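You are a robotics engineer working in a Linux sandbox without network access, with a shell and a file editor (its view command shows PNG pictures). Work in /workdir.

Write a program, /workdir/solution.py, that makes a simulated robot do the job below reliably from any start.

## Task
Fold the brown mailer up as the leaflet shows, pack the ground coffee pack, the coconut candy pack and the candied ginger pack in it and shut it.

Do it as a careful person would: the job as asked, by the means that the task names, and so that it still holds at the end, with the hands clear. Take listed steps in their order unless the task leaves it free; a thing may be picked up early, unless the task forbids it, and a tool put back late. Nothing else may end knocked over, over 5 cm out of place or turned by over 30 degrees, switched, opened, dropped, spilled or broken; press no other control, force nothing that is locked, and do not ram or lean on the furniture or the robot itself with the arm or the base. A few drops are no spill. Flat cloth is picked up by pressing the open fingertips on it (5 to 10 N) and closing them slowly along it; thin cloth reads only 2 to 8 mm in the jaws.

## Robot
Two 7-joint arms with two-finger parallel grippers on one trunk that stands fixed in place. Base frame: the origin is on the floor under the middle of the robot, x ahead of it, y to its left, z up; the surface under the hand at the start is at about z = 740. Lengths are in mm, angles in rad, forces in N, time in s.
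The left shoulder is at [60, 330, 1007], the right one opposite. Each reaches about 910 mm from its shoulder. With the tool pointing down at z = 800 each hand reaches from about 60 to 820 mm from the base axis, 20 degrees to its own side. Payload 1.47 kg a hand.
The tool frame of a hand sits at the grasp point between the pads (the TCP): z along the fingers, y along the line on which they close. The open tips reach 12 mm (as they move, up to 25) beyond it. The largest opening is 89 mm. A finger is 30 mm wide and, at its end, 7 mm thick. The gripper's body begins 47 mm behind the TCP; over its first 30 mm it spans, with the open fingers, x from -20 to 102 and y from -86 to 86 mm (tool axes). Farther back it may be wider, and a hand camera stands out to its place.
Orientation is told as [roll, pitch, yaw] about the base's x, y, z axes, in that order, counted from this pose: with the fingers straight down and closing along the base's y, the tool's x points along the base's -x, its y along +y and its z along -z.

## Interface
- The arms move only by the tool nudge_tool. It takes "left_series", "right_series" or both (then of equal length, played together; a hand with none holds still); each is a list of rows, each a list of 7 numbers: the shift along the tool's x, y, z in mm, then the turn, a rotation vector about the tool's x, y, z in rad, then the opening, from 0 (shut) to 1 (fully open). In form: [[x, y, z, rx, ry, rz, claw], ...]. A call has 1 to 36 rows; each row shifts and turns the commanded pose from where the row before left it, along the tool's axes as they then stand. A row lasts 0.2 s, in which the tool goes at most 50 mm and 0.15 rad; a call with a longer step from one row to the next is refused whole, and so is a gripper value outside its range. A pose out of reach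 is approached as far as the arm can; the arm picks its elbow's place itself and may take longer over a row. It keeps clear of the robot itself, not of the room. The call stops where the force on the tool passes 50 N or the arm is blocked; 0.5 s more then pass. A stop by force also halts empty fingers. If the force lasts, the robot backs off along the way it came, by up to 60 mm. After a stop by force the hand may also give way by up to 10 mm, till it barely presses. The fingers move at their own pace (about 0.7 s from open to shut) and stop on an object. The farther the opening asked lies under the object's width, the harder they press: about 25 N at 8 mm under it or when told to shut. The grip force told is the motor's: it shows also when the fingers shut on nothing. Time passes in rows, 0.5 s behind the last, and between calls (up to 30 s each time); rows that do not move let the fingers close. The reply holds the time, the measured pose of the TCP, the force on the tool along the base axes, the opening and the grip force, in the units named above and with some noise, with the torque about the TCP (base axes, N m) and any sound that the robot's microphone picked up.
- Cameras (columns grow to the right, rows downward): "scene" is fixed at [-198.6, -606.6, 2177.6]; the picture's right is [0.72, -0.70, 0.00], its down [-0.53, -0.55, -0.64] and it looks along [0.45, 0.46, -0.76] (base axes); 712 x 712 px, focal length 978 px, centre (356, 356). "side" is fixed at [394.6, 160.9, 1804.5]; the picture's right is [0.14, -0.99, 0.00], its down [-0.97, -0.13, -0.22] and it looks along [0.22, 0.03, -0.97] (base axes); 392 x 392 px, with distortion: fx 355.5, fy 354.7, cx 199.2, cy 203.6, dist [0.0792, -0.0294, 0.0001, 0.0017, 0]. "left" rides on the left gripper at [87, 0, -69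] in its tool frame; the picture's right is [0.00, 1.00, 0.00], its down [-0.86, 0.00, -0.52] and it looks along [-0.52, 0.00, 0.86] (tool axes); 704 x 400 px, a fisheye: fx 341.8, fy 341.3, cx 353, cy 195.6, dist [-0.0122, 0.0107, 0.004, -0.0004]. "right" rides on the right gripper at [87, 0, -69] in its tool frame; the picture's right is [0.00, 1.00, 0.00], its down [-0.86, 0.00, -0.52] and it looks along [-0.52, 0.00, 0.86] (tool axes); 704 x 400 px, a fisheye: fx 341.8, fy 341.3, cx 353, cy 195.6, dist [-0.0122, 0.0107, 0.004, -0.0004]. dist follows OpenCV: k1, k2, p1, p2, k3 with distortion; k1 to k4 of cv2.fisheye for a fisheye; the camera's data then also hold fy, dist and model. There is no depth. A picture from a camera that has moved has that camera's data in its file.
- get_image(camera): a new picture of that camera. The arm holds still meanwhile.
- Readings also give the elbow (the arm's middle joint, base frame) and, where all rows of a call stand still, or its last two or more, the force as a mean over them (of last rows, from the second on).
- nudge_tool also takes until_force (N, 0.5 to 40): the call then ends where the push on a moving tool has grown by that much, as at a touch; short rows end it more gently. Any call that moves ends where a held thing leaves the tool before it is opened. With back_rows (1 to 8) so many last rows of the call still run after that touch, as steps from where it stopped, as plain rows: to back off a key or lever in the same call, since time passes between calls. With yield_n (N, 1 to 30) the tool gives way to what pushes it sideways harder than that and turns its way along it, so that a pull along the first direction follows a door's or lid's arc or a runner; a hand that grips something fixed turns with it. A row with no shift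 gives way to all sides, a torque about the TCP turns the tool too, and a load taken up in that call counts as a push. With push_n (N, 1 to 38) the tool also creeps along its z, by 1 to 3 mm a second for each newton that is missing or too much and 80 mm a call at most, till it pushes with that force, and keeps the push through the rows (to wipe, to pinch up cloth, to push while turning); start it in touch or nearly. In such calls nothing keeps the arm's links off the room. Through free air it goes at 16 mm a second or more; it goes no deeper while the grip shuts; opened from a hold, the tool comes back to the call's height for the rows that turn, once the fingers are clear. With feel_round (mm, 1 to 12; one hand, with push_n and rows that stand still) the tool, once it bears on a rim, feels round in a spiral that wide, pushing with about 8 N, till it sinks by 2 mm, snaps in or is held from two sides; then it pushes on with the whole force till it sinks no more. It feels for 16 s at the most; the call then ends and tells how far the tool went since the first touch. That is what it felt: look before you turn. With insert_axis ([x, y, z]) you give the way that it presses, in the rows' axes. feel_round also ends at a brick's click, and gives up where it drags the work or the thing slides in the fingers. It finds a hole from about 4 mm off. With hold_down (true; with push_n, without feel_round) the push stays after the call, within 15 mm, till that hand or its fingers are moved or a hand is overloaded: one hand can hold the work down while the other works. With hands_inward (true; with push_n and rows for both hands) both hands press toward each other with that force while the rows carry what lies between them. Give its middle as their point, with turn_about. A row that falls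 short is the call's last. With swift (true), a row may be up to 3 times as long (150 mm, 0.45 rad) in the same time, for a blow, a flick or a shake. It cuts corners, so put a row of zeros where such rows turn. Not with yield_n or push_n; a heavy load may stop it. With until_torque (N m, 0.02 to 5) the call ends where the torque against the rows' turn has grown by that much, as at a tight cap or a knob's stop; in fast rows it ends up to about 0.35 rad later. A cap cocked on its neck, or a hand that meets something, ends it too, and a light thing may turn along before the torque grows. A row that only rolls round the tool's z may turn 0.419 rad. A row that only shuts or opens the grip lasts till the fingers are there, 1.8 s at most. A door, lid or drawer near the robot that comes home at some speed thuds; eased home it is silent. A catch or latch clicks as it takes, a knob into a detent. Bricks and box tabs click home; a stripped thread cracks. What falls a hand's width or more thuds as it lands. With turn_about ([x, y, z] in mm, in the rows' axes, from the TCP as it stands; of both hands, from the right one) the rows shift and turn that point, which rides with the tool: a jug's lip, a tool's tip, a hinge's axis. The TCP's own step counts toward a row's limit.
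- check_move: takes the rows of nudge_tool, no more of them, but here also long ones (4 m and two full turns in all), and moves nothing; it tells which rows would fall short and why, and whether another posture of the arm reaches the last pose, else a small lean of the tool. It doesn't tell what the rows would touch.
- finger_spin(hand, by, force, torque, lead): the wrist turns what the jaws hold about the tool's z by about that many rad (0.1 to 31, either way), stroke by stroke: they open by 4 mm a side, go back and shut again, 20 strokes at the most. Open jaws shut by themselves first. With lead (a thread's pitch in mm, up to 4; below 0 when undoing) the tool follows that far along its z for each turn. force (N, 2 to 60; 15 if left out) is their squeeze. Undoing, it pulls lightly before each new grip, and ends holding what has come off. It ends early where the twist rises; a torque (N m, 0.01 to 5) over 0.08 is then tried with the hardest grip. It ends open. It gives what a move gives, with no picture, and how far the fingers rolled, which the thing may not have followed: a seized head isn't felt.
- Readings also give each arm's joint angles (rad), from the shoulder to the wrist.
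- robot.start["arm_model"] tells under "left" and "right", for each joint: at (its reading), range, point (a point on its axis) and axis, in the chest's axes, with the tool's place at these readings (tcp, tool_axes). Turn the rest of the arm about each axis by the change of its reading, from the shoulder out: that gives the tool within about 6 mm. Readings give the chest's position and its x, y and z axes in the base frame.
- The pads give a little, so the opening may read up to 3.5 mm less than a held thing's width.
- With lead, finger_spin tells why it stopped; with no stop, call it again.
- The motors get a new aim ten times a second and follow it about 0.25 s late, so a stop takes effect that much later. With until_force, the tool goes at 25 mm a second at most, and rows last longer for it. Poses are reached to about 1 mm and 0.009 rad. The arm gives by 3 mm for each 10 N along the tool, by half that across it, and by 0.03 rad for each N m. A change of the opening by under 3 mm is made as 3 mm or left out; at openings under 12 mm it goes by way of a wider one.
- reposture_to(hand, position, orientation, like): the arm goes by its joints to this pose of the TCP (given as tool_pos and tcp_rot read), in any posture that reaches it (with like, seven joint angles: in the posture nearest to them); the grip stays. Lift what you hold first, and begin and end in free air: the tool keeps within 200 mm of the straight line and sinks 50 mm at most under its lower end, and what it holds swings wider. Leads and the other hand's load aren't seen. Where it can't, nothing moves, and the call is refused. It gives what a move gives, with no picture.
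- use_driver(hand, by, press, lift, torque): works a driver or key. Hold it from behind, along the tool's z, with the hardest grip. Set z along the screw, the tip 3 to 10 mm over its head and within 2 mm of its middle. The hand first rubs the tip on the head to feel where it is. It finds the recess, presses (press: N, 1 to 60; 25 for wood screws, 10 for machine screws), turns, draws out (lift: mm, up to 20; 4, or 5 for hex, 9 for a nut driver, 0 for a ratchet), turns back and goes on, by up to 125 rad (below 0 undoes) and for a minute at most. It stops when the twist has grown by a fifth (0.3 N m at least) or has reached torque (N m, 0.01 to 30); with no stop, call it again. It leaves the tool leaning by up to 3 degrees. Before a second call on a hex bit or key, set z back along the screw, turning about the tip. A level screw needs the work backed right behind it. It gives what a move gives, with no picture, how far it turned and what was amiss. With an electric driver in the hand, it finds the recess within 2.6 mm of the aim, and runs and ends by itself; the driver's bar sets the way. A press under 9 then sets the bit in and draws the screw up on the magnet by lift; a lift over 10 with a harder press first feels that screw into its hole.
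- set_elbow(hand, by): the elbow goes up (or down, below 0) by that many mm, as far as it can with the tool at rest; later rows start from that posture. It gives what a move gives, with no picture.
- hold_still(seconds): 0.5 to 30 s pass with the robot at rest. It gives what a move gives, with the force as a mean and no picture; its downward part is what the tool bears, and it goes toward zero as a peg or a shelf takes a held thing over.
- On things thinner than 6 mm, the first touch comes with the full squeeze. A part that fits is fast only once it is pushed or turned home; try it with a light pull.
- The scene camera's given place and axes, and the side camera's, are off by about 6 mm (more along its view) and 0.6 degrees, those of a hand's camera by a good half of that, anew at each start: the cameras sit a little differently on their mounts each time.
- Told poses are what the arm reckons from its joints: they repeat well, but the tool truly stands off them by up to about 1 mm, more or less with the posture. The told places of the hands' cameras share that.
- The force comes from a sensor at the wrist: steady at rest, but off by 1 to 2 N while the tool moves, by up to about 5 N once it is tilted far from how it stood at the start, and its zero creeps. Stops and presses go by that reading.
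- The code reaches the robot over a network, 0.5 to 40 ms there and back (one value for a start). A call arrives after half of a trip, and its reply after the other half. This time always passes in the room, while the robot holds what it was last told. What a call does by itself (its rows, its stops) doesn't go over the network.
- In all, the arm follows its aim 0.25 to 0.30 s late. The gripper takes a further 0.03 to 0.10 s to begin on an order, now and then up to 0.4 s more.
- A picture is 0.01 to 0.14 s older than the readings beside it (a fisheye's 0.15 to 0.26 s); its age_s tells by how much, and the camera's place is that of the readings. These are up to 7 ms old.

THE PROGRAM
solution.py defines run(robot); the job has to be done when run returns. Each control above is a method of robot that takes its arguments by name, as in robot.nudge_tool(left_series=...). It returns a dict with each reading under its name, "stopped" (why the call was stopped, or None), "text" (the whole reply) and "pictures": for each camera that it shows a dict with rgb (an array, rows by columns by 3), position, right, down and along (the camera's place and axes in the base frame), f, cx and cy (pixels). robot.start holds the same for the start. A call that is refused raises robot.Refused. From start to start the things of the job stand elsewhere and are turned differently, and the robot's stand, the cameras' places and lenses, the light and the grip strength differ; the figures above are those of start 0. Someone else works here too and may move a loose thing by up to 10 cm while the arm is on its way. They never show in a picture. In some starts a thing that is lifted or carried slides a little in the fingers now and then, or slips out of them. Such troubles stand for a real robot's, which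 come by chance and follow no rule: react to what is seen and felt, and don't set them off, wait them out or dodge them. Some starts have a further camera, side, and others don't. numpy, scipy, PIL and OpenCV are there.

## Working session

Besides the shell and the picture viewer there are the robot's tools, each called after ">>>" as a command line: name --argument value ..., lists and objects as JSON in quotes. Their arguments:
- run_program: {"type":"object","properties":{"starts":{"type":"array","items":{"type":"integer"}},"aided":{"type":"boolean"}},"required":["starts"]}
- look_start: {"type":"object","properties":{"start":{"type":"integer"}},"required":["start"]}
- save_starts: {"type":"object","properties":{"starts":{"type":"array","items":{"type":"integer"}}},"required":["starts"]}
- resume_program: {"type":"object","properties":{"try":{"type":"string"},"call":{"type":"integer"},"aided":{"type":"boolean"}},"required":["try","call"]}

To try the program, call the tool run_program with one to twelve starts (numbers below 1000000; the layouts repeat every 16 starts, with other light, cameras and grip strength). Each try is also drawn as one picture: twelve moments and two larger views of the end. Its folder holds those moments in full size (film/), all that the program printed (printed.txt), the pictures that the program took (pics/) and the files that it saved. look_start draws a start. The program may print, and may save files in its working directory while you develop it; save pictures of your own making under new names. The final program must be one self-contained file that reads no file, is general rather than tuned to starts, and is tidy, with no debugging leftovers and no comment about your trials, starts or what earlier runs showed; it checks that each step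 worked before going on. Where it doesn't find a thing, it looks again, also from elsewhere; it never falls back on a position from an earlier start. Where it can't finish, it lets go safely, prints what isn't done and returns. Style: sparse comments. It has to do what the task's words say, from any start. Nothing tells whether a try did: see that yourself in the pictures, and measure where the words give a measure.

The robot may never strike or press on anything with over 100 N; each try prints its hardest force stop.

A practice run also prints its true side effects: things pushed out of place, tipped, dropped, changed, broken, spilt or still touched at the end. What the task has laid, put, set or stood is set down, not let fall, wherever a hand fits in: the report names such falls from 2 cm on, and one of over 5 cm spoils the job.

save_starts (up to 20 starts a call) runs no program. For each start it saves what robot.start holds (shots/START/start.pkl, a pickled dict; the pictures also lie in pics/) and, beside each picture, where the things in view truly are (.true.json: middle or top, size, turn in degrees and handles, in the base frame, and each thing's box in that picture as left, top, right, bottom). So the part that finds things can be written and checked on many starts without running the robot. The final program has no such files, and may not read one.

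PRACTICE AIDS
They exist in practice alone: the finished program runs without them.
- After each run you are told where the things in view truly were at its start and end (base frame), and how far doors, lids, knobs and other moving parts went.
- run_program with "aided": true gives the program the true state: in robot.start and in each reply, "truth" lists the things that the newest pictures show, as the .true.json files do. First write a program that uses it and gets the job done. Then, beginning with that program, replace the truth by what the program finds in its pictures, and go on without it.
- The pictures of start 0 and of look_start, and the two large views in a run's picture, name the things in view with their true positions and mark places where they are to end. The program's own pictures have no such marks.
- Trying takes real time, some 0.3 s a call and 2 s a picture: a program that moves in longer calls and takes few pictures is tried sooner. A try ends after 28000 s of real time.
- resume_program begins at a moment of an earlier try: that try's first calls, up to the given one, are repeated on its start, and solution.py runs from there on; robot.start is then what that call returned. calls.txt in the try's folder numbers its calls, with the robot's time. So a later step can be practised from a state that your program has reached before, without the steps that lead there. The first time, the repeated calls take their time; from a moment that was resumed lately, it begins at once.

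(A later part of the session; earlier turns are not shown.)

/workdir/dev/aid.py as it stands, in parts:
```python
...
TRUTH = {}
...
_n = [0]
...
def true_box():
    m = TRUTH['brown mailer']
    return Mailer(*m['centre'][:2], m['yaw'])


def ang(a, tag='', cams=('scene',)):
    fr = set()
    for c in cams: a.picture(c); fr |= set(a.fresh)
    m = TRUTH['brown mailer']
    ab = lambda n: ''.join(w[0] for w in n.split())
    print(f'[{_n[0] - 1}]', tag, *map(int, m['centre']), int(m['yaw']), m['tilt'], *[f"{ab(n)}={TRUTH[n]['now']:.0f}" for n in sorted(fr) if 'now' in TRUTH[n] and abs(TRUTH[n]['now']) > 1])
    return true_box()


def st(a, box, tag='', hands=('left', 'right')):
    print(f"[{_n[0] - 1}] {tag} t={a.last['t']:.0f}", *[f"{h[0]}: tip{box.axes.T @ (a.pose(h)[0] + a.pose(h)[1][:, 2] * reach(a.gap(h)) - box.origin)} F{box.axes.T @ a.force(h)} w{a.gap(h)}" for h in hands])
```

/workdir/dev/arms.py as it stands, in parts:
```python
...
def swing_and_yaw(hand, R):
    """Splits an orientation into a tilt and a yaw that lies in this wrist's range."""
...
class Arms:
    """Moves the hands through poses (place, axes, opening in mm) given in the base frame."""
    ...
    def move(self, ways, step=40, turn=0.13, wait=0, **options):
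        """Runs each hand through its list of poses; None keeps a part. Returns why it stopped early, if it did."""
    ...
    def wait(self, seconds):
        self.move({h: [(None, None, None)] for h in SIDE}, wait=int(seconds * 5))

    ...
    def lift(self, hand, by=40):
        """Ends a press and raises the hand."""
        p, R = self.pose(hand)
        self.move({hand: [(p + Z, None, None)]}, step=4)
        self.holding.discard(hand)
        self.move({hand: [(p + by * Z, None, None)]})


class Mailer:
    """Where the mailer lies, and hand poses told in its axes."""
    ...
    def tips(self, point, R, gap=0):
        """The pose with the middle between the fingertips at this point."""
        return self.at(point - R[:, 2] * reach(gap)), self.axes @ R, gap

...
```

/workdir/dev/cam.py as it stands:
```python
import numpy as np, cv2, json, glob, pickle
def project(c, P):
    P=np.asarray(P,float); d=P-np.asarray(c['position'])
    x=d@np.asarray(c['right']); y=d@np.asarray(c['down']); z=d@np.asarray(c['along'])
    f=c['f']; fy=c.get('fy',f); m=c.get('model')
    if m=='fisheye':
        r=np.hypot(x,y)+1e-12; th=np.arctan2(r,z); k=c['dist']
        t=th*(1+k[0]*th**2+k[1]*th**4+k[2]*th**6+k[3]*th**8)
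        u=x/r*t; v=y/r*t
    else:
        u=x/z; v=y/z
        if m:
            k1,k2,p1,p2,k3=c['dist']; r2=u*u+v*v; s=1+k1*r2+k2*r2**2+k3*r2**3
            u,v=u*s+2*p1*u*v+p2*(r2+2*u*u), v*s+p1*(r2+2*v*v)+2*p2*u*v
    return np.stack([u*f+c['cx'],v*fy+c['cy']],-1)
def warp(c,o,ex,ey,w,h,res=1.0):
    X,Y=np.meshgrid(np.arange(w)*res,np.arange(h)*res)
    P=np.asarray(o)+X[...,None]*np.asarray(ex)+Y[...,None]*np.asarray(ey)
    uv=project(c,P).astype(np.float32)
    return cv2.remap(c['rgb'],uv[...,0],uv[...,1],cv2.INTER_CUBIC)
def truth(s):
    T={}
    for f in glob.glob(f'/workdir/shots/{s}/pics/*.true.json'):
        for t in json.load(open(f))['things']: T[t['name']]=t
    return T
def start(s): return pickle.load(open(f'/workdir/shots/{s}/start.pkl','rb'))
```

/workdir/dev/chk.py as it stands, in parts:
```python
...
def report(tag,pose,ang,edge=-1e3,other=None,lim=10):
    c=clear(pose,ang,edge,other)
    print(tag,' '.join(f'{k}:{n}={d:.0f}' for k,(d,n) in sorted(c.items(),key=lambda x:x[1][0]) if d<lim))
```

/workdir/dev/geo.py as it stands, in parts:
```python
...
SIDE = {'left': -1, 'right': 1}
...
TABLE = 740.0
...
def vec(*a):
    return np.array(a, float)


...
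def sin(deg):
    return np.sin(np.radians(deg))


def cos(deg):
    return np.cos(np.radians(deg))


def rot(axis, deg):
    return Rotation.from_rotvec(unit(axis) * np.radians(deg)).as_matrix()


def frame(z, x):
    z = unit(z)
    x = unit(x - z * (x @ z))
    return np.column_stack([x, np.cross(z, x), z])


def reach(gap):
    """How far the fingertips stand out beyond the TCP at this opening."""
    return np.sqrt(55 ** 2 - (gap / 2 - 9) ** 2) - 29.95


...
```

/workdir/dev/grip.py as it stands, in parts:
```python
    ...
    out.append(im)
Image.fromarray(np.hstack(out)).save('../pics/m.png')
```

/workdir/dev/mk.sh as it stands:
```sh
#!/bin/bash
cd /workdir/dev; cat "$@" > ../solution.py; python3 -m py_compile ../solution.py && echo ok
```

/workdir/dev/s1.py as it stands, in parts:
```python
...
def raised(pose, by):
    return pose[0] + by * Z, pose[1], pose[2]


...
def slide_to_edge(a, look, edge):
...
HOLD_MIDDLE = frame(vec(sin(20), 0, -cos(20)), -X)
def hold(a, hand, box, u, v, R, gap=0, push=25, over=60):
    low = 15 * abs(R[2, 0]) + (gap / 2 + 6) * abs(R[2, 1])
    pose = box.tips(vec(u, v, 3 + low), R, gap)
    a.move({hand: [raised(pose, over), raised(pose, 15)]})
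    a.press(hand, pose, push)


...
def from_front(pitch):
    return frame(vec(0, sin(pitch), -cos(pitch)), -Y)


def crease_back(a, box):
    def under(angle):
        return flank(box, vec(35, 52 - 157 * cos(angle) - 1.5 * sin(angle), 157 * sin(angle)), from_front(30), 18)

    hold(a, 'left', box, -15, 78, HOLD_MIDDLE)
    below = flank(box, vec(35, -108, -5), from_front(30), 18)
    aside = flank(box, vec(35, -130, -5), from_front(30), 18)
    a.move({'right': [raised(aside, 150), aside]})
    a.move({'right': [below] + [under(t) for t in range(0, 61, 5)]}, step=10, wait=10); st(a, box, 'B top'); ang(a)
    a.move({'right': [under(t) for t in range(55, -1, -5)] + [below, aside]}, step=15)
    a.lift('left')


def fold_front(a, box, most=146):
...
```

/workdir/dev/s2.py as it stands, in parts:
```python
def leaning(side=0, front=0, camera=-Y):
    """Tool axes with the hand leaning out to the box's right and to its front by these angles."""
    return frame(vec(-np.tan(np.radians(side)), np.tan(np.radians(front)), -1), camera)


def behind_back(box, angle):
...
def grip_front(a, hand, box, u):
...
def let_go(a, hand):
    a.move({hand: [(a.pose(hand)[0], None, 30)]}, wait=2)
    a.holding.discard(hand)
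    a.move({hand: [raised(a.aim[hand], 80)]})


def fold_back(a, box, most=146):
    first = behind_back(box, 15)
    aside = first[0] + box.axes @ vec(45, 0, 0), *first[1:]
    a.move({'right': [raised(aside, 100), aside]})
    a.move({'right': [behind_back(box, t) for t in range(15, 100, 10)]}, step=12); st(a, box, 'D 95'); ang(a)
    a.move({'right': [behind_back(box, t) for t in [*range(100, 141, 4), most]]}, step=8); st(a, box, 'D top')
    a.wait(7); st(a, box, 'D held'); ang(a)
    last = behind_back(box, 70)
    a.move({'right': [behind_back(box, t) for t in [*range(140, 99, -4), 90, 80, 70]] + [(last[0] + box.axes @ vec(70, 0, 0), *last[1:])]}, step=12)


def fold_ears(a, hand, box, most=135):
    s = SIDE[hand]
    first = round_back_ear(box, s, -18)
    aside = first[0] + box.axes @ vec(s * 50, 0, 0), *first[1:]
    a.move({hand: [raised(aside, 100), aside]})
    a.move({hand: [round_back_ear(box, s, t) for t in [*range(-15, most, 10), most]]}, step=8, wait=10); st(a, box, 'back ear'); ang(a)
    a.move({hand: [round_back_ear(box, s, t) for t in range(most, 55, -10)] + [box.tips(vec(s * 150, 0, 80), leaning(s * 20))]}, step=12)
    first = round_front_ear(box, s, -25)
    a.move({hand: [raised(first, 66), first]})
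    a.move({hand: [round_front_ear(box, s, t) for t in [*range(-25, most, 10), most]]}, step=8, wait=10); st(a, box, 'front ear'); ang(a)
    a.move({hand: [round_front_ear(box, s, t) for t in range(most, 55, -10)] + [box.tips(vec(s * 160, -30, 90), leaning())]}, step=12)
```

View /workdir/pics/m.png

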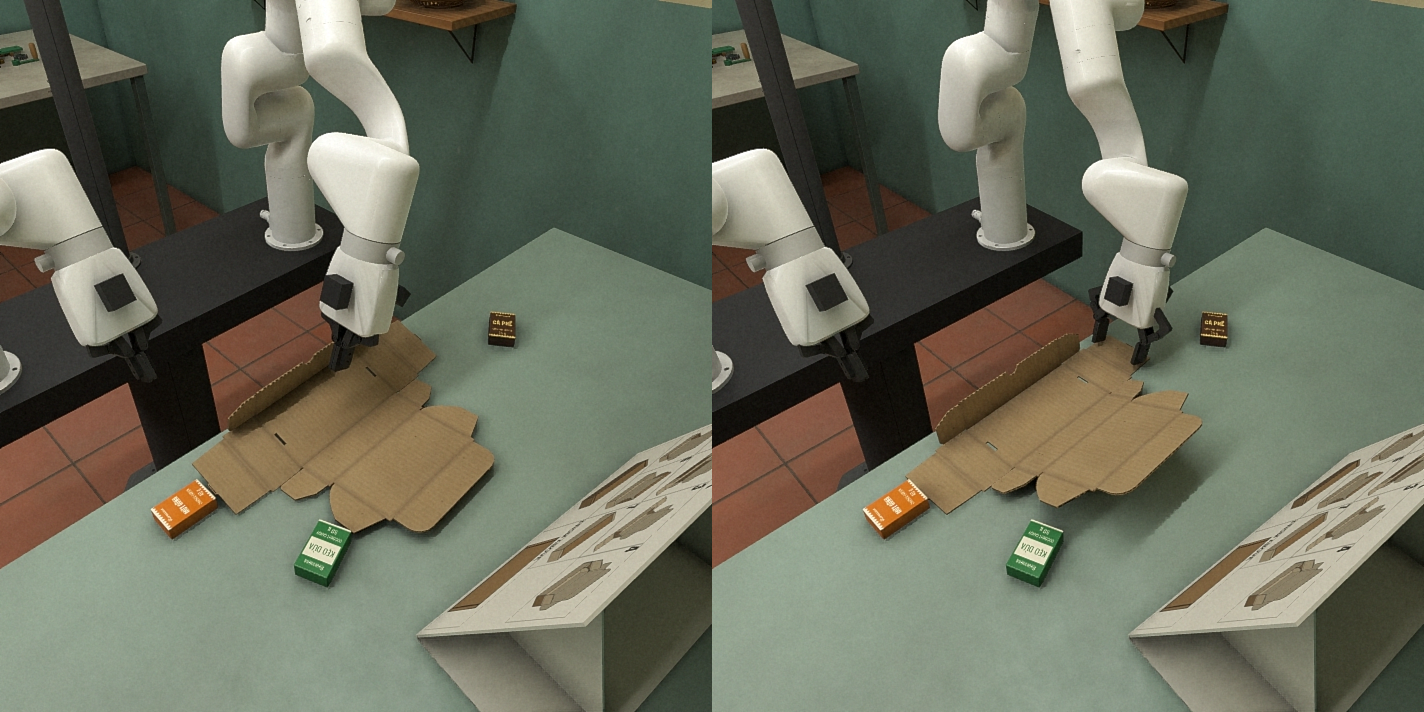

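```bash
cd /workdir; cat > dev/s3.py <<'EOF'


PACK = vec(44, 70, 22)


def over_pack(hand, place, yaw, z, gap):
    """The pose that has the jaws across a pack whose short side runs along this yaw."""
    options = [frame(-Z, rot(Z, yaw + t) @ X) for t in (90, -90)]
    R = min(options, key=lambda R: abs(-SIDE[hand] * swing_and_yaw(hand, R)[1] - 110))
    return vec(*place[:2], TABLE + z + reach(PACK[0])), R, gap


def park(a, hand, place, yaw, spot):
    p, R, gap = over_pack(hand, place, yaw, 6, 72)
    a.move({hand: [(p + 100 * Z, R, gap), (p, R, gap)]}, step=30)
    a.move({hand: [(None, None, 41)]}, wait=3); print('grip', a.gap(hand), a.last[hand + '_grip_force'])
    q = vec(*spot, p[2])
    a.move({hand: [(p + 8 * Z, None, None), (q + 8 * Z, None, None), (q, None, None)]}, step=25)
    a.move({hand: [(None, None, 65)]}, wait=2)
    a.move({hand: [(q + 120 * Z, None, None)]})
EOF
python3 - <<'EOF'
s=open('/workdir/dev/s1.py').read()
s=s.replace("range(0, 61, 5)]}","range(0, 66, 5)]}").replace("range(55, -1, -5)","range(60, -1, -5)")
open('/workdir/dev/s1.py','w').write(s)
s=open('/workdir/dev/s2.py').read()
s=s.replace("""    a.move({'right': [behind_back(box, t) for t in range(15, 100, 10)]}, step=12); st(a, box, 'D 95'); ang(a)""","""    for t in (15, 25, 35, 50, 70, 95):
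        a.move({'right': [behind_back(box, t)]}, step=12); st(a, box, f'D {t}', ['right']); ang(a)""")
open('/workdir/dev/s2.py','w').write(s)
EOF
cat > dev/e11.py <<'EOF'


def run(robot):
    a = Arms(robot); edge = 450; ang(a)
    for name, spot in (('candied ginger pack', (edge + 70, -420)), ('coconut candy pack', (edge + 180, -420))):
        t = TRUTH[name]; park(a, 'right', t['centre'], t['yaw'], spot)
    box = slide_to_edge(a, lambda: ang(a, 'drag'), edge)
    a.move({'left': [raised(box.tips(vec(-15, 78, 0), HOLD_MIDDLE), 120)], 'right': [box.tips(vec(60, -150, 150), from_front(30))]})
    crease_back(a, box); box = ang(a, 'B done')
    fold_front(a, box); box = ang(a, 'C done')
    a.move({'right': [box.tips(vec(200, -130, 120), from_front(30))]})
    a.lift('left', 80); ang(a, 'C free')
    hold(a, 'left', box, -185, 0, HOLD_MIDDLE, 76, 30, over=100); box = ang(a, 'held')
    a.move({'right': [box.tips(vec(220, -50, 150), leaning(30, 0, Y))]})
    fold_back(a, box); box = ang(a, 'D done')
    a.lift('left', 110); box = ang(a, 'free')
EOF
dev/mk.sh geo.py arms.py aid.py s1.py s2.py s3.py e11.py
```

```text
ok
```

>>> run_program --starts '[7]' --aided true

```text
start 7: the program ran to its end; ended at 157 s after 93 calls; force stops 0; side effects: none; picture: runs/019_start7/film.png
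truly, at the start (base frame, mm): brown mailer middle [572.0, 72.0, 741.0], turned -87.0 degrees; ground coffee pack middle [580.0, 370.0, 751.0], turned 35.0 degrees; brown mailer inside top [576.0, 72.0, 743.0], turned -87.0 degrees; coconut candy pack middle [694.0, -144.0, 751.0], turned -159.0 degrees; candied ginger pack middle [524.0, -211.0, 751.0], turned 161.0 degrees; brown mailer left inner wall middle [564.0, 261.0, 741.0], turned to 0.0 degrees (shut 90.0, open 0.0); brown mailer left wall top middle [565.0, 232.0, 741.0], turned to -0.0 degrees (shut 90.0, open 0.0); brown mailer left back ear middle [644.0, 198.0, 741.0], turned to 0.0 degrees (shut 90.0, open 0.0); brown mailer left outer wall middle [567.0, 202.0, 741.0], turned to -0.0 degrees (shut 90.0, open 0.0); brown mailer left lid wing middle [722.0, 190.0, 741.0], turned to 0.0 degrees (shut 90.0, open 0.0); brown mailer left front ear middle [490.0, 191.0, 741.0], turned to -0.0 degrees (shut 90.0, open 0.0); brown mailer back wall middle [650.0, 76.0, 741.0], turned to -0.0 degrees (shut 90.0, open 0.0); brown mailer lid middle [727.0, 79.0, 741.0], turned to -0.0 degrees (shut 90.0, open 0.0); brown mailer front wall middle [495.0, 69.0, 741.0], turned to 0.0 degrees (shut 90.0, open 0.0); brown mailer right front ear middle [501.0, -53.0, 741.0], turned to -0.0 degrees (shut 90.0, open 0.0); brown mailer tuck flap middle [799.0, 82.0, 741.0], turned to -0.0 degrees (shut 90.0, open 0.0)
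truly, at the end (base frame, mm): brown mailer middle [508.0, 21.0, 742.0], turned -91.0 degrees; ground coffee pack middle [580.0, 370.0, 751.0], turned 35.0 degrees; brown mailer inside top [512.0, 21.0, 743.0], turned -91.0 degrees; coconut candy pack middle [630.0, -420.0, 751.0], turned -159.0 degrees; candied ginger pack middle [520.0, -419.0, 751.0], turned 161.0 degrees; brown mailer right lid wing middle [649.0, -93.0, 790.0], turned to 1.2 degrees (shut 90.0, open 0.0); brown mailer left inner wall middle [511.0, 210.0, 742.0], turned to 0.1 degrees (shut 90.0, open 0.0); brown mailer left wall top middle [511.0, 181.0, 742.0], turned to -0.1 degrees (shut 90.0, open 0.0); brown mailer left front ear middle [453.0, 144.0, 766.0], turned to -5.7 degrees (shut 90.0, open 0.0); brown mailer right back ear middle [579.0, -103.0, 753.0], turned to -0.1 degrees (shut 90.0, open 0.0); brown mailer left outer wall middle [510.0, 151.0, 742.0], turned to 0.0 degrees (shut 90.0, open 0.0); brown mailer left back ear middle [584.0, 142.0, 753.0], turned to 0.0 degrees (shut 90.0, open 0.0); brown mailer right inner wall middle [505.0, -168.0, 743.0], turned to 0.0 degrees (shut 90.0, open 0.0); brown mailer right wall top middle [505.0, -139.0, 742.0], turned to -0.0 degrees (shut 90.0, open 0.0); brown mailer right outer wall middle [506.0, -109.0, 742.0], turned to 0.7 degrees (shut 90.0, open 0.0); brown mailer left lid wing middle [653.0, 129.0, 790.0], turned to 0.1 degrees (shut 90.0, open 0.0)
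truly, parts that move: brown mailer left inner wall turns from 90 (shut) to 0 (open) degrees: 0 at the start, -0.3 to 3.7 on the way, 0.1 at the end; brown mailer left wall top turns from 90 (shut) to 0 (open) degrees: -0 at the start, -0.5 to 3.9 on the way, -0.1 at the end; brown mailer left back ear turns from 90 (shut) to 0 (open) degrees: 0 at the start, 0 to 0.1 on the way, 0 at the end; brown mailer left outer wall turns from 90 (shut) to 0 (open) degrees: -0 at the start, -0 to 5.2 on the way, 0 at the end; brown mailer left lid wing turns from 90 (shut) to 0 (open) degrees: 0 at the start, 0 to 0.1 on the way, 0.1 at the end; brown mailer left front ear turns from 90 (shut) to 0 (open) degrees: -0 at the start, -17.5 to -0 on the way, -5.7 at the end; brown mailer back wall turns from 90 (shut) to 0 (open) degrees: -0 at the start, -0 to 63.6 on the way, 28.2 at the end; brown mailer lid turns from 90 (shut) to 0 (open) degrees: -0 at the start, -0.2 to 0.5 on the way, -0.1 at the end
[1]  572 72 741 -87 0
grip 43.5 10.2
grip 43.5 10.5
[12] drag 572 72 741 -87 0
[22] drag 514 16 742 -85 0
[32] drag 500 21 742 -92 0
[42] B top t=70 l: tip[-14.7  78.9   7.3] F[-1.  -2.6 21.1] w0.0 r: tip[ 35.9 -20.2 119.2] F[ 0.4 -1.4 -0.7] w0.0
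[43]  530 20 788 -92 64 bw=64 fw=4 low=1 row=1
[47] B done 508 20 768 -92 30 bw=30 fw=1 low=1
[55] C top t=91 l: tip[-14.6  14.    7.3] F[ 1.1  2.6 19.1] w0.0 r: tip[ 33.  -24.7  28.5] F[ 1.3 -8.   5.4] w0.0
[56] C held t=99 l: tip[-14.6  14.    7.3] F[ 1.1  2.6 18.9] w0.0 r: tip[ 33.2 -23.4  27.7] F[ 0.2 -5.9  3.4] w0.0
[57]  505 19 741 -89 0 bw=27 fw=142 lfe=-18 rfe=-18
[59] C done 505 19 741 -89 0 bw=27 fw=84 lfe=-6 rfe=-6
[63] C free 506 19 754 -89 13 bw=27 fw=84 lfe=-6 rfe=-6
[70] held 506 22 742 -91 0 bw=27 fw=82 lfe=-6 rfe=-6
[73] D 15 t=125 r: tip[123.1 171.6  11.3] F[-0.1  0.8 -0.3] w0.0
[74]  506 22 742 -91 0 bw=27 lfe=-6
[75] D 25 t=126 r: tip[122.7 169.5  28.4] F[ 0.5  1.  -0.9] w0.0
[76]  506 22 742 -91 0 bw=28 lfe=-6
[77] D 35 t=126 r: tip[119.8 164.5  47.2] F[ 0.3  1.  -1. ] w0.0
[78]  506 22 746 -91 2 bw=31 lfe=-6 low=2 rlw=2
[79] D 50 t=128 r: tip[116.9 149.   73.8] F[ 0.6  1.3 -0.8] w0.0
[80]  506 23 758 -91 7 lfe=-6 liw=2 low=4 lwt=2 rlw=4
[81] D 70 t=129 r: tip[115.6 114.  102.5] F[ 0.3  1.1 -0.8] w0.0
[82]  507 25 772 -91 13 lfe=-6 liw=4 low=5 lwt=4 rlw=2
[83] D 95 t=131 r: tip[112.9  58.  117.5] F[ 0.1  0.9 -0.5] w0.0
[84]  507 22 742 -91 0 lfe=-6 rfe=-6 rlw=1
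[85] D top t=138 l: tip[-182.    -6.     5.6] F[ 0.1 -3.2 27.7] w79.2 r: tip[-19.4  26.6  30.9] F[ 0.2  0.5 -0.2] w0.0
[86] D held t=146 l: tip[-182.    -6.     5.6] F[ 0.1 -3.1 27.8] w79.2 r: tip[-19.4  26.9  31.2] F[ 0.1  0.4 -0.3] w0.0
[87]  507 22 742 -91 0 bw=28 fw=82 lfe=-6
[89] D done 507 22 742 -91 0 lfe=-6 rlw=1
  [90] stop: stopped in row 5 (left hand): the held thing left the tool; the commanded pose is now the measured o
[93] free 508 21 742 -91 0 lfe=-6 rlw=1
```

```bash
cd /workdir; python3 - <<'EOF'
s=open('/workdir/dev/s2.py').read()
i=s.index('def fold_back'); j=s.index('def fold_ears')
s=s[:i]+'''def fold_back(a, box, begin, most, seconds):
    def aside(angle):
        p, R, gap = behind_back(box, angle)
        return p + box.axes @ vec(55, 0, 0), R, gap

    angles = [t for t in [*range(begin, 100, 5), *range(100, 141, 4)] if t < most] + [most]
    a.move({'right': [raised(aside(begin), 60), aside(begin)]})
    a.move({'right': [behind_back(box, t) for t in angles]}, step=12); st(a, box, 'D top')
    a.wait(seconds); st(a, box, 'D held'); ang(a)
    end = int(0.45 * most)
    a.move({'right': [behind_back(box, t) for t in angles[::-1] if t >= end] + [aside(end)]}, step=14)


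'''+s[j:]
open('/workdir/dev/s2.py','w').write(s)
EOF
cat > dev/e12.py <<'EOF'


def run(robot):
    a = Arms(robot); edge = 450
    box = Mailer(503, 21, -92)
    a.move({'right': [box.tips(vec(200, -130, 130), from_front(30))], 'left': [raised(a.aim['left'], 30)]})
    hold(a, 'left', box, -15, -25, leaning(-10, 25, -X), over=70); box = ang(a, 'held')
    a.move({'right': [box.tips(vec(240, 50, 130), leaning(40, 0, Y))]})
    fold_back(a, box, 15, 110, 2); ang(a, 'D1 done')
    a.lift('left', 40)
    a.move({'right': [box.tips(vec(240, 0, 130), leaning(30, 0, Y)), box.tips(vec(100, -150, 130), from_front(30))]}); box = ang(a, 'free')
    fold_front(a, box); box = ang(a, 'C done')
    a.move({'right': [box.tips(vec(200, -130, 120), from_front(30))]})
    a.lift('left', 80); ang(a, 'C free')
    hold(a, 'left', box, -185, 0, HOLD_MIDDLE, 76, 30, over=80); box = ang(a, 'held')
    a.move({'right': [box.tips(vec(240, 0, 130), leaning(30, 0, Y))]})
    fold_back(a, box, 45, 146, 7); box = ang(a, 'D done')
    a.lift('left', 110); box = ang(a, 'free')
EOF
dev/mk.sh geo.py arms.py aid.py s1.py s2.py s3.py e12.py
```

```text
ok
```

>>> resume_program --try "019_start7" --call 47 --aided true

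```text
start 7: the program ran to its end; ended at 194 s after 54 calls; force stops 0; side effects: none; picture: runs/020_start7/film.png
truly, at the start (base frame, mm): brown mailer middle [572.0, 72.0, 741.0], turned -87.0 degrees; ground coffee pack middle [580.0, 370.0, 751.0], turned 35.0 degrees; brown mailer inside top [576.0, 72.0, 743.0], turned -87.0 degrees; coconut candy pack middle [694.0, -144.0, 751.0], turned -159.0 degrees; candied ginger pack middle [524.0, -211.0, 751.0], turned 161.0 degrees; brown mailer left inner wall middle [564.0, 261.0, 741.0], turned to 0.0 degrees (shut 90.0, open 0.0); brown mailer left wall top middle [565.0, 232.0, 741.0], turned to -0.0 degrees (shut 90.0, open 0.0); brown mailer left back ear middle [644.0, 198.0, 741.0], turned to 0.0 degrees (shut 90.0, open 0.0); brown mailer left outer wall middle [567.0, 202.0, 741.0], turned to -0.0 degrees (shut 90.0, open 0.0); brown mailer left lid wing middle [722.0, 190.0, 741.0], turned to 0.0 degrees (shut 90.0, open 0.0); brown mailer left front ear middle [490.0, 191.0, 741.0], turned to -0.0 degrees (shut 90.0, open 0.0); brown mailer back wall middle [650.0, 76.0, 741.0], turned to -0.0 degrees (shut 90.0, open 0.0); brown mailer lid middle [727.0, 79.0, 741.0], turned to -0.0 degrees (shut 90.0, open 0.0); brown mailer front wall middle [495.0, 69.0, 741.0], turned to 0.0 degrees (shut 90.0, open 0.0); brown mailer right front ear middle [501.0, -53.0, 741.0], turned to -0.0 degrees (shut 90.0, open 0.0); brown mailer tuck flap middle [799.0, 82.0, 741.0], turned to -0.0 degrees (shut 90.0, open 0.0)
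truly, at the end (base frame, mm): brown mailer middle [502.0, 21.0, 741.0], turned -90.0 degrees; ground coffee pack middle [580.0, 370.0, 751.0], turned 35.0 degrees; brown mailer inside top [506.0, 21.0, 743.0], turned -90.0 degrees; coconut candy pack middle [630.0, -420.0, 751.0], turned -159.0 degrees; candied ginger pack middle [520.0, -419.0, 751.0], turned 161.0 degrees; brown mailer right lid wing middle [568.0, -90.0, 844.0], turned to 1.4 degrees (shut 90.0, open 0.0); brown mailer left lid wing middle [568.0, 132.0, 844.0], turned to 0.1 degrees (shut 90.0, open 0.0); brown mailer left inner wall middle [502.0, 210.0, 741.0], turned to 0.1 degrees (shut 90.0, open 0.0); brown mailer right back ear middle [558.0, -101.0, 766.0], turned to -1.1 degrees (shut 90.0, open 0.0); brown mailer left wall top middle [502.0, 181.0, 742.0], turned to -0.1 degrees (shut 90.0, open 0.0); brown mailer left back ear middle [558.0, 143.0, 766.0], turned to -1.1 degrees (shut 90.0, open 0.0); brown mailer left front ear middle [446.0, 143.0, 766.0], turned to -0.9 degrees (shut 90.0, open 0.0); brown mailer left outer wall middle [502.0, 151.0, 742.0], turned to 0.0 degrees (shut 90.0, open 0.0); brown mailer right inner wall middle [502.0, -168.0, 742.0], turned to -0.0 degrees (shut 90.0, open 0.0); brown mailer right wall top middle [502.0, -139.0, 742.0], turned to 0.0 degrees (shut 90.0, open 0.0); brown mailer right outer wall middle [502.0, -109.0, 742.0], turned to 0.1 degrees (shut 90.0, open 0.0)
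truly, parts that move: brown mailer left inner wall turns from 90 (shut) to 0 (open) degrees: 0 at the start, 0 to 0.2 on the way, 0.1 at the end; brown mailer left wall top turns from 90 (shut) to 0 (open) degrees: -0 at the start, -0.2 to -0 on the way, -0.1 at the end; brown mailer left back ear turns from 90 (shut) to 0 (open) degrees: 0 at the start, -9.3 to 0.1 on the way, -1.1 at the end; brown mailer left outer wall turns from 90 (shut) to 0 (open) degrees: -0 at the start, -0 to 1.6 on the way, 0 at the end; brown mailer left lid wing turns from 90 (shut) to 0 (open) degrees: 0 at the start, 0 to 0.1 on the way, 0.1 at the end; brown mailer left front ear turns from 90 (shut) to 0 (open) degrees: -0 at the start, -9.1 to -0 on the way, -0.9 at the end; brown mailer back wall turns from 90 (shut) to 0 (open) degrees: -0 at the start, -0 to 140.5 on the way, 140.5 at the end; brown mailer lid turns from 90 (shut) to 0 (open) degrees: -0 at the start, -0 to 6.7 on the way, 0.9 at the end
[8] held 500 20 741 -92 0 bw=29 fw=1
[11] D top t=100 l: tip[-15.1 -22.    5.2] F[-1.9 -1.4 21.1] w0.0 r: tip[102.5  30.9 112.1] F[-0.8  2.3 -0.4] w0.0
[12] D held t=104 l: tip[-15.1 -22.    5.2] F[-2.3 -2.  21.7] w0.0 r: tip[102.4  30.4 112. ] F[0.8 1.9 0.5] w0.0
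[13]  500 20 741 -92 0 bw=106 fw=1 l=6 rlw=5
[15] D1 done 500 20 741 -92 0 bw=55 fw=1 l=1 rlw=1
[19] free 500 20 741 -92 0 bw=55 fw=1 l=1
[27] C top t=133 l: tip[-15.3  12.2   7.2] F[ 0.4  1.2 19. ] w0.0 r: tip[ 33.8 -24.8  26.3] F[ 1.3 -6.4  5.1] w0.0
[28] C held t=140 l: tip[-15.3  12.3   7.2] F[ 0.4  1.2 18.9] w0.0 r: tip[ 33.7 -24.2  25.9] F[ 0.9 -5.1  3.4] w0.0
[29]  504 20 741 -90 0 bw=53 fw=139 lfe=-9 rfe=-9
[31] C done 504 20 741 -90 0 bw=53 fw=82
[35] C free 503 20 741 -90 0 bw=53 fw=82 rlw=1
[42] held 503 20 742 -90 0 bw=53 fw=82
[46] D top t=174 l: tip[-185.2    1.6    6.3] F[ 0.4 -3.6 26.9] w79.7 r: tip[-20.7  30.   36.1] F[1.6 4.9 6.3] w0.0
[47] D held t=182 l: tip[-185.2    1.6    6.3] F[ 0.7 -3.4 26.9] w79.7 r: tip[-20.7  28.5  34.7] F[1.4 3.4 4.9] w0.0
[48]  503 21 741 -90 0 bw=140 fw=82 lbe=-9 rlw=1
[50] D done 503 21 742 -90 0 lbe=-1 rbe=-1 rlw=1
  [51] stop: stopped in row 5 (left hand): the held thing left the tool; the commanded pose is now the measured o
[54] free 502 21 741 -90 0 lbe=-1 rbe=-1 rlw=1
```

```bash
cd /workdir
cat > dev/s4.py <<'EOF'


def inner_finger(box, s, corner, v, R, gap):
    """The pose with the inner finger's outer corner at this (u, z) of the right side, or its mirror image."""
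    inward = R[:, 1] * np.sign(-s * R[0, 1])
    return box.tips(vec(s * corner[0], v, corner[1]) - (gap / 2 + 6) * inward, R, gap)


def raising_side(box, s, angle):
    roll, front, v = (np.interp(angle, (20, 45, 60, 90), values) for values in (
        (30, 30, 32, 22), (0, 0, 5, 12), (-35, -25, -15, -3)))
    along, normal = vec(cos(angle), sin(angle)), vec(sin(angle), -cos(angle))
    corner = vec(103, 1.5) + 1.5 * normal
    if angle < 60:
        corner += 112 * along + 22 * vec(-sin(roll), -cos(roll)) + 6 * vec(cos(roll), -sin(roll))
    else:
        corner += np.interp(angle, (60, 90), (90, 97)) * along + np.interp(angle, (60, 80), (6, 0)) * normal
    return inner_finger(box, s, corner, v, leaning(s * roll, front), 0)


def rolling_side(box, s, angle):
    roll, gap = np.interp(angle, (0, 60), (22, 0)), np.interp(angle, (0, 60, 95, 115, 130), (0, 80, 80, 62, 40))
    along, normal = vec(-sin(angle), cos(angle)), vec(cos(angle), sin(angle))
    corner = vec(103 - 7 * sin(angle / 2), 54.5 + 7 * cos(angle / 2)) + 38 * along + 1.5 * normal
    corner[0] -= np.interp(angle, (80, 100), (0, 6))
    return inner_finger(box, s, corner, -3, leaning(s * roll, 12), gap)


def pinching_side(box, s, gap):
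    return box.tips(vec(s * (104.5 - max(gap, 10) / 2), -3, np.interp(gap, (10, 36), (14, 26))), leaning(0, 12), gap)


def roll_side(a, hand, box):
    s = SIDE[hand]
    p, R, _ = raising_side(box, s, 0)
    below = p + box.axes @ vec(s * 3, 0, -5), R, 0
    aside = p + box.axes @ vec(s * 25, 0, -5), R, 0
    a.move({hand: [raised(aside, 100), aside]})
    a.move({hand: [below] + [raising_side(box, s, t) for t in range(0, 91, 6)]}, step=10); st(a, box, 'raised'); ang(a)
    for ts in (range(0, 61, 5), range(65, 96, 5), range(100, 131, 5)):
        a.move({hand: [rolling_side(box, s, t) for t in ts]}, step=8); st(a, box, f'roll {ts[-1]}'); ang(a, cams=('scene', hand))
    for gs in ((34, 28, 22), (18, 14, 10, 0)):
        a.move({hand: [pinching_side(box, s, g) for g in gs]}, step=8, wait=3); st(a, box, f'pinch {gs[-1]}'); ang(a, cams=('scene', hand))
    a.move({hand: [(None, None, 30)]}, wait=2)
    a.move({hand: [raised(a.aim[hand], 90)]}, step=20)
EOF
python3 - <<'EOF'
s=open('/workdir/dev/aid.py').read()
s=s.replace("""    return true_box()
""","""    return true_box()
""").replace("""    print(f'[{_n[0] - 1}]', tag, *map(int, m['centre'])""","""    w = [n for n in fr if 'wing' in n]
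    if w and 'back wall' not in fr:
        b = true_box(); q = b.axes.T @ (vec(*TRUTH[w[0]]['pivot']) - b.origin); tag += f' (chain {np.degrees(np.arctan2(q[2] - 1.5, q[1] - 52)):.0f})'
    print(f'[{_n[0] - 1}]', tag, *map(int, m['centre'])""")
open('/workdir/dev/aid.py','w').write(s)
EOF
cat > dev/e13.py <<'EOF'


def run(robot):
    a = Arms(robot); edge = 450; box = ang(a)
    a.move({'right': [box.tips(vec(240, 20, 130), leaning(30))], 'left': [box.tips(vec(-120, -55, 110), leaning(camera=-X), 34)]})
    grip_front(a, 'left', box, -65); st(a, box, 'grip'); box = ang(a, 'gripped')
    fold_ears(a, 'right', box); ang(a, 'right ears', ('scene', 'right'))
    let_go(a, 'left')
    a.move({'left': [box.tips(vec(-220, -30, 130), leaning(-30))]}); box = ang(a, 'free')
    a.move({'right': [box.tips(vec(120, -55, 110), leaning(camera=X), 34)]})
    grip_front(a, 'right', box, 65); st(a, box, 'grip'); box = ang(a, 'gripped')
    fold_ears(a, 'left', box); ang(a, 'left ears', ('scene', 'left'))
    p, R, g = a.aim['right']
    a.move({'right': [(p + vec(edge + 10 - box.origin[0], 0, 0), R, g)]}, step=10); box = ang(a, 'pulled')
    roll_side(a, 'left', box); ang(a, 'left side', ('scene', 'left'))
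    let_go(a, 'right'); ang(a, 'end')
EOF
dev/mk.sh geo.py arms.py aid.py s1.py s2.py s3.py s4.py e13.py; cd dev; cat > t3.py <<'EOF'
exec(''.join(open(f).read() for f in ('geo.py','arms.py','s1.py','s2.py','s4.py')))
from chk import report
box=Mailer(0,0,0); box.origin=vec(0,0,0)
G=box.tips(vec(-65,-53,20),leaning(camera=-X),3)
A={'front':90,'back':86,'right back ear':85,'right front ear':85}
for t in (0,12,24,42,54,60,72,90): report(f'R{t}',raising_side(box,1,t),{**A,'right outer':t},-10,G,12)
for t in (15,30,60,90,105,115,130): report(f'r{t}',rolling_side(box,1,t),{**A,'right outer':90,'right top':t/2,'right inner':t/2},-10,G,12)
for g,t in ((34,135),(22,155),(10,180)): report(f'p{g}',pinching_side(box,1,g),{**A,'right outer':90,'right top':t/2,'right inner':t/2},-10,G,12)
EOF
python3 t3.py
```

```text
ok
R0 rib+:right inner=-1 body:TABLE=6 tip+:right inner=8 tip-:TABLE=10 rib-:TABLE=10 knk-:TABLE=10
R12 rib+:right inner=-0 tip+:right inner=8 tip-:TABLE=10 rib-:TABLE=10
R24 rib+:right inner=-0 tip+:right inner=8 rib-:right inner=12
R42 rib+:right inner=-0 tip+:right inner=8 rib-:right inner=12
R54 rib+:right inner=-0 tip+:right inner=6 rib-:right inner=12
R60 rib+:right inner=1 tip+:right inner=6 tip-:right inner=12
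R72 rib+:right inner=-1 tip+:right inner=2 tip-:right inner=8 rib-:right inner=11
R90 rib+:right inner=-0 tip+:right inner=-0 tip-:right inner=5 rib-:right inner=11
r15 tip+:right inner=-1 rib+:right inner=2
r30 tip+:right inner=-2 rib+:right inner=4
r60 tip+:right inner=-2 rib+:right inner=8
r90 tip+:right inner=-3
r105 tip+:right inner=-2
r115 tip+:right inner=-2 rib+:right inner=12
r130 tip+:right inner=-2 tip-:right front ear=1 rib-:right outer=2 rib+:right inner=10
p34 tip+:right inner=-4 tip-:right front ear=-1 rib-:right front ear=-1 rib+:right inner=3
p22 tip+:right inner=-4 tip-:right front ear=-1 rib-:right front ear=-1 rib+:right inner=1
p10 tip-:right front ear=-1 rib-:right front ear=-1 tip+:right inner=-0 rib+:right inner=-0
```

>>> resume_program --try "020_start7" --call 101 --aided true

```text
start 7: the program ran to its end; ended at 307 s after 66 calls; force stops 2, the hardest at 88 N; side effects: none; picture: runs/021_start7/film.png
truly, at the start (base frame, mm): brown mailer middle [572.0, 72.0, 741.0], turned -87.0 degrees; ground coffee pack middle [580.0, 370.0, 751.0], turned 35.0 degrees; brown mailer inside top [576.0, 72.0, 743.0], turned -87.0 degrees; coconut candy pack middle [694.0, -144.0, 751.0], turned -159.0 degrees; candied ginger pack middle [524.0, -211.0, 751.0], turned 161.0 degrees; brown mailer left inner wall middle [564.0, 261.0, 741.0], turned to 0.0 degrees (shut 90.0, open 0.0); brown mailer left wall top middle [565.0, 232.0, 741.0], turned to -0.0 degrees (shut 90.0, open 0.0); brown mailer left back ear middle [644.0, 198.0, 741.0], turned to 0.0 degrees (shut 90.0, open 0.0); brown mailer left outer wall middle [567.0, 202.0, 741.0], turned to -0.0 degrees (shut 90.0, open 0.0); brown mailer left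 lid wing middle [722.0, 190.0, 741.0], turned to 0.0 degrees (shut 90.0, open 0.0); brown mailer left front ear middle [490.0, 191.0, 741.0], turned to -0.0 degrees (shut 90.0, open 0.0); brown mailer back wall middle [650.0, 76.0, 741.0], turned to -0.0 degrees (shut 90.0, open 0.0); brown mailer lid middle [727.0, 79.0, 741.0], turned to -0.0 degrees (shut 90.0, open 0.0); brown mailer front wall middle [495.0, 69.0, 741.0], turned to 0.0 degrees (shut 90.0, open 0.0); brown mailer right front ear middle [501.0, -53.0, 741.0], turned to -0.0 degrees (shut 90.0, open 0.0); brown mailer tuck flap middle [799.0, 82.0, 741.0], turned to -0.0 degrees (shut 90.0, open 0.0)
truly, at the end (base frame, mm): brown mailer middle [461.0, 21.0, 741.0], turned -90.0 degrees; ground coffee pack middle [580.0, 370.0, 751.0], turned 35.0 degrees; brown mailer inside top [465.0, 21.0, 743.0], turned -90.0 degrees; coconut candy pack middle [630.0, -420.0, 751.0], turned -159.0 degrees; candied ginger pack middle [520.0, -419.0, 751.0], turned 161.0 degrees; brown mailer left lid wing middle [541.0, 132.0, 841.0], turned to 0.1 degrees (shut 90.0, open 0.0); brown mailer left front ear middle [427.0, 127.0, 769.0], turned to 75.4 degrees (shut 90.0, open 0.0); brown mailer right front ear middle [427.0, -85.0, 769.0], turned to 74.3 degrees (shut 90.0, open 0.0); brown mailer left back ear middle [500.0, 129.0, 771.0], turned to 68.2 degrees (shut 90.0, open 0.0); brown mailer front wall middle [406.0, 21.0, 768.0], turned to 82.0 degrees (shut 90.0, open 0.0); brown mailer left outer wall middle [461.0, 151.0, 742.0], turned to 0.1 degrees (shut 90.0, open 0.0); brown mailer lid middle [541.0, 21.0, 840.0], turned to 0.6 degrees (shut 90.0, open 0.0); brown mailer right back ear middle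 [500.0, -86.0, 772.0], turned to 70.0 degrees (shut 90.0, open 0.0); brown mailer left wall top middle [461.0, 181.0, 742.0], turned to -0.1 degrees (shut 90.0, open 0.0); brown mailer right lid wing middle [541.0, -90.0, 841.0], turned to 1.4 degrees (shut 90.0, open 0.0); brown mailer right outer wall middle [461.0, -109.0, 742.0], turned to 0.1 degrees (shut 90.0, open 0.0)
truly, parts that move: brown mailer left inner wall turns from 90 (shut) to 0 (open) degrees: 0 at the start, 0 to 0.2 on the way, 0.1 at the end; brown mailer left wall top turns from 90 (shut) to 0 (open) degrees: -0 at the start, -0.2 to -0 on the way, -0.1 at the end; brown mailer left back ear turns from 90 (shut) to 0 (open) degrees: 0 at the start, -9.3 to 124.3 on the way, 68.2 at the end; brown mailer left outer wall turns from 90 (shut) to 0 (open) degrees: -0 at the start, -0 to 1.3 on the way, 0.1 at the end; brown mailer left lid wing turns from 90 (shut) to 0 (open) degrees: 0 at the start, 0 to 0.1 on the way, 0.1 at the end; brown mailer left front ear turns from 90 (shut) to 0 (open) degrees: -0 at the start, -9.1 to 136.8 on the way, 75.4 at the end; brown mailer back wall turns from 90 (shut) to 0 (open) degrees: -0 at the start, -0 to 140.5 on the way, 73.4 at the end; brown mailer lid turns from 90 (shut) to 0 (open) degrees: -0 at the start, -0 to 6.7 on the way, 0.6 at the end
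ip[ 64.9 -50.9  19.2] F[0.6 0.7 0.2] w3.2
[32]  500 21 742 -90 0 bw=78 fw=89 lbe=124 rbe=70 rfe=74
[35] front ear t=277 l: tip[-88.  -17.5  13.4] F[-1.   0.7  0.2] w0.0 r: tip[ 64.8 -51.2  19.1] F[ 0.7 -0.3 -0.3] w2.8
[36]  499 22 742 -90 0 bw=75 fw=90 lbe=69 lfe=137 rbe=70 rfe=74
[39] left ears (chain 75) 499 22 742 -90 0 fw=90 lbe=69 lfe=75 rbe=70 rfe=74
[41] pulled (chain 75) 461 21 742 -90 0 fw=90 lbe=69 lfe=75 rbe=70 rfe=74
  [42] note: ['stops so far: 1, the hardest at 88 N']
  [42] stop: stopped in row 8 (left hand): the force on the tool passed its limit at 88 N (the readings are from 
  [43] note: ['stops so far: 2, the hardest at 88 N']
  [43] stop: stopped in row 4 (left hand): the force on the tool passed its limit at 70 N (the readings are from 
[43] raised t=285 l: tip[-237.4  -29.8    1.5] F[-1.8 -0.6  3.8] w2.4 r: tip[ 64.5 -51.3  18.7] F[ 0.1  0.8 -0.1] w2.8
[44]  461 21 742 -90 0 bw=75 fw=90 lfe=75 rbe=70 rfe=74
  [45] note: ['stops so far: 2, the hardest at 88 N']
[45] roll 60 t=292 l: tip[-114.    -2.    81.7] F[-0.5 -0.3 -0.1] w80.4 r: tip[ 64.  -51.4  18.9] F[ 0.   0.4 -0.1] w2.8
[47]  (chain 75) 461 21 742 -90 0 fw=90 lbe=69 lfe=75 rbe=70 rfe=74
  [48] note: ['stops so far: 2, the hardest at 88 N']
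[48] roll 95 t=294 l: tip[-101.1   -3.5   58. ] F[-0.6 -0.4 -0.2] w80.4 r: tip[ 64.  -51.4  18.9] F[-0.4  0.3  0.2] w2.8
[50]  (chain 75) 461 21 742 -90 0 fw=90 lbe=69 lfe=75 rbe=70 rfe=74
  [51] note: ['stops so far: 2, the hardest at 88 N']
[51] roll 130 t=296 l: tip[-86.8  -3.1  34.5] F[-0.8 -0.3  0.1] w40.0 r: tip[ 64.  -51.4  18.9] F[0.1 0.2 0. ] w2.8
[53]  461 21 742 -90 0 bw=74 fw=90 lbe=69 lfe=84 rbe=70 rfe=74
  [54] note: ['stops so far: 2, the hardest at 88 N']
[54] pinch 22 t=298 l: tip[-93.  -3.  19.] F[-0.9 -0.3 -0.3] w22.4 r: tip[ 64.  -51.5  18.9] F[0.1 0.2 0.2] w2.8
[56]  461 21 742 -90 0 bw=74 fw=90 lbe=69 lfe=88 rbe=70 rfe=74
  [57] note: ['stops so far: 2, the hardest at 88 N']
[57] pinch 0 t=301 l: tip[-100.    -2.9   13.8] F[-2.  -0.2 -0.1] w3.2 r: tip[ 64.4 -51.4  18.8] F[ 1.7  0.2 -0.1] w2.8
[59]  (chain 75) 461 21 742 -90 0 fw=90 lbe=69 lfe=90 rbe=70 rfe=74
  [60] note: ['stops so far: 2, the hardest at 88 N']
  [61] note: ['stops so far: 2, the hardest at 88 N']
[63] left side 461 21 742 -90 0 bw=73 fw=90 lbe=68 lfe=75 rbe=70 rfe=74
  [64] note: ['stops so far: 2, the hardest at 88 N']
  [65] note: ['stops so far: 2, the hardest at 88 N']
[66] end (chain 74) 461 21 741 -90 0 fw=82 lbe=68 lfe=75 rbe=70 rfe=74 rlw=1
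```

```bash
cd /workdir; head -22 runs/021_start7/printed.txt | cut -c1-170; ls runs/021_start7/pics | grep -E 'left|right' | grep png | tr '\n' ' '; grep -n "" runs/021_start7/calls.txt | sed -n '140,146p'
```

```text
[1]  (chain 82) 502 21 741 -90 0 lbe=-1 rbe=-1 rlw=1
[5] grip t=203 l: tip[-65.1 -52.5  19.2] F[-0.5 -0.3  0.8] w2.8 r: tip[240.3  20.2 129.7] F[ 0.   0.6 -0.4] w0.0
[6] gripped 501 22 742 -90 0 bw=80 fw=90 lbe=-1 rlw=1
[9] back ear t=214 l: tip[-64.3 -51.5  19.2] F[-1.2  0.5  1.1] w3.2 r: tip[87.7 17.8 22. ] F[ 1.  -0.2 -0.4] w0.0
[10]  501 22 742 -90 0 bw=76 fw=90 rbe=126 rlw=1
[13] front ear t=226 l: tip[-64.3 -51.9  19.2] F[-1.6 -1.2  1.3] w2.8 r: tip[ 88.6 -17.3  14. ] F[ 0.9  0.8 -0.3] w0.0
[14]  501 22 742 -90 0 bw=75 fw=90 rbe=70 rfe=135 rlw=1
[17] right ears (chain 76) 501 22 742 -90 0 fw=90 lbe=-1 rbe=70 rfe=74 rlw=1
[22] free (chain 76) 501 22 741 -90 0 fw=82 rbe=70 rfe=74 rlw=1
[27] grip t=255 l: tip[-220.3  -30.3  130.5] F[-1.  -0.8  0. ] w0.0 r: tip[ 64.7 -53.   19.2] F[-0.1  0.2 -0.1] w2.8
[28] gripped 499 22 742 -90 0 bw=75 fw=90 rbe=70 rfe=74 rlw=1
[31] back ear t=265 l: tip[-88.2  17.4  22.9] F[-1.4 -1.2 -0.2] w0.0 r: tip[ 64.9 -50.9  19.2] F[0.6 0.7 0.2] w3.2
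[32]  500 21 742 -90 0 bw=78 fw=89 lbe=124 rbe=70 rfe=74
[35] front ear t=277 l: tip[-88.  -17.5  13.4] F[-1.   0.7  0.2] w0.0 r: tip[ 64.8 -51.2  19.1] F[ 0.7 -0.3 -0.3] w2.8
[36]  499 22 742 -90 0 bw=75 fw=90 lbe=69 lfe=137 rbe=70 rfe=74
[39] left ears (chain 75) 499 22 742 -90 0 fw=90 lbe=69 lfe=75 rbe=70 rfe=74
[41] pulled (chain 75) 461 21 742 -90 0 fw=90 lbe=69 lfe=75 rbe=70 rfe=74
  [42] note: ['stops so far: 1, the hardest at 88 N']
  [42] stop: stopped in row 8 (left hand): the force on the tool passed its limit at 88 N (the readings are from 
  [43] note: ['stops so far: 2, the hardest at 88 N']
  [43] stop: stopped in row 4 (left hand): the force on the tool passed its limit at 70 N (the readings are from 
[43] raised t=285 l: tip[-237.4  -29.8    1.5] F[-1.8 -0.6  3.8] w2.4 r: tip[ 64.5 -51.3  18.7] F[ 0.1  0.8 -0.1] w2.8
148_right.png 171_left.png 179_left.png 182_left.png 185_left.png 188_left.png 191_left.png 195_left.png 140:140 280.3 s get_image
141:141 281.6 s nudge_tool
142:142 281.6 s get_image
143:143 284.0 s nudge_tool
144:144 285.2 s nudge_tool
145:145 285.2 s get_image
146:146 292.4 s nudge_tool
```

```bash
cd /workdir/dev; python3 - <<'EOF'
from cam import *
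from PIL import Image
out=[]
for f in ('../runs/021_start7/pics/171_left','../runs/021_start7/pics/148_right'):
    c=json.load(open(f+'.json')); c['rgb']=np.array(Image.open(f+'.png').convert('RGB'))
    out.append(c['rgb'])
s=start(7); c=s['pictures']['right']
im=warp(c,(700,300,740),(0,-1,0),(-1,0,0),704,400,1.0)
for x in range(320,700,20):
    cv2.line(im,(0,700-x),(30,700-x),(255,255,0),1); cv2.putText(im,str(x),(32,700-x+4),0,.4,(255,255,0))
c=s['pictures']['scene']
im2=warp(c,(700,300,740),(0,-1,0),(-1,0,0),704,400,1.0)
for x in range(320,700,20):
    cv2.line(im2,(0,700-x),(30,700-x),(255,255,0),1); cv2.putText(im2,str(x),(32,700-x+4),0,.4,(255,255,0))
Image.fromarray(np.vstack([np.hstack(out),np.hstack([im,im2])])).save('../pics/m.png')
EOF
```

```text
(no output)
```

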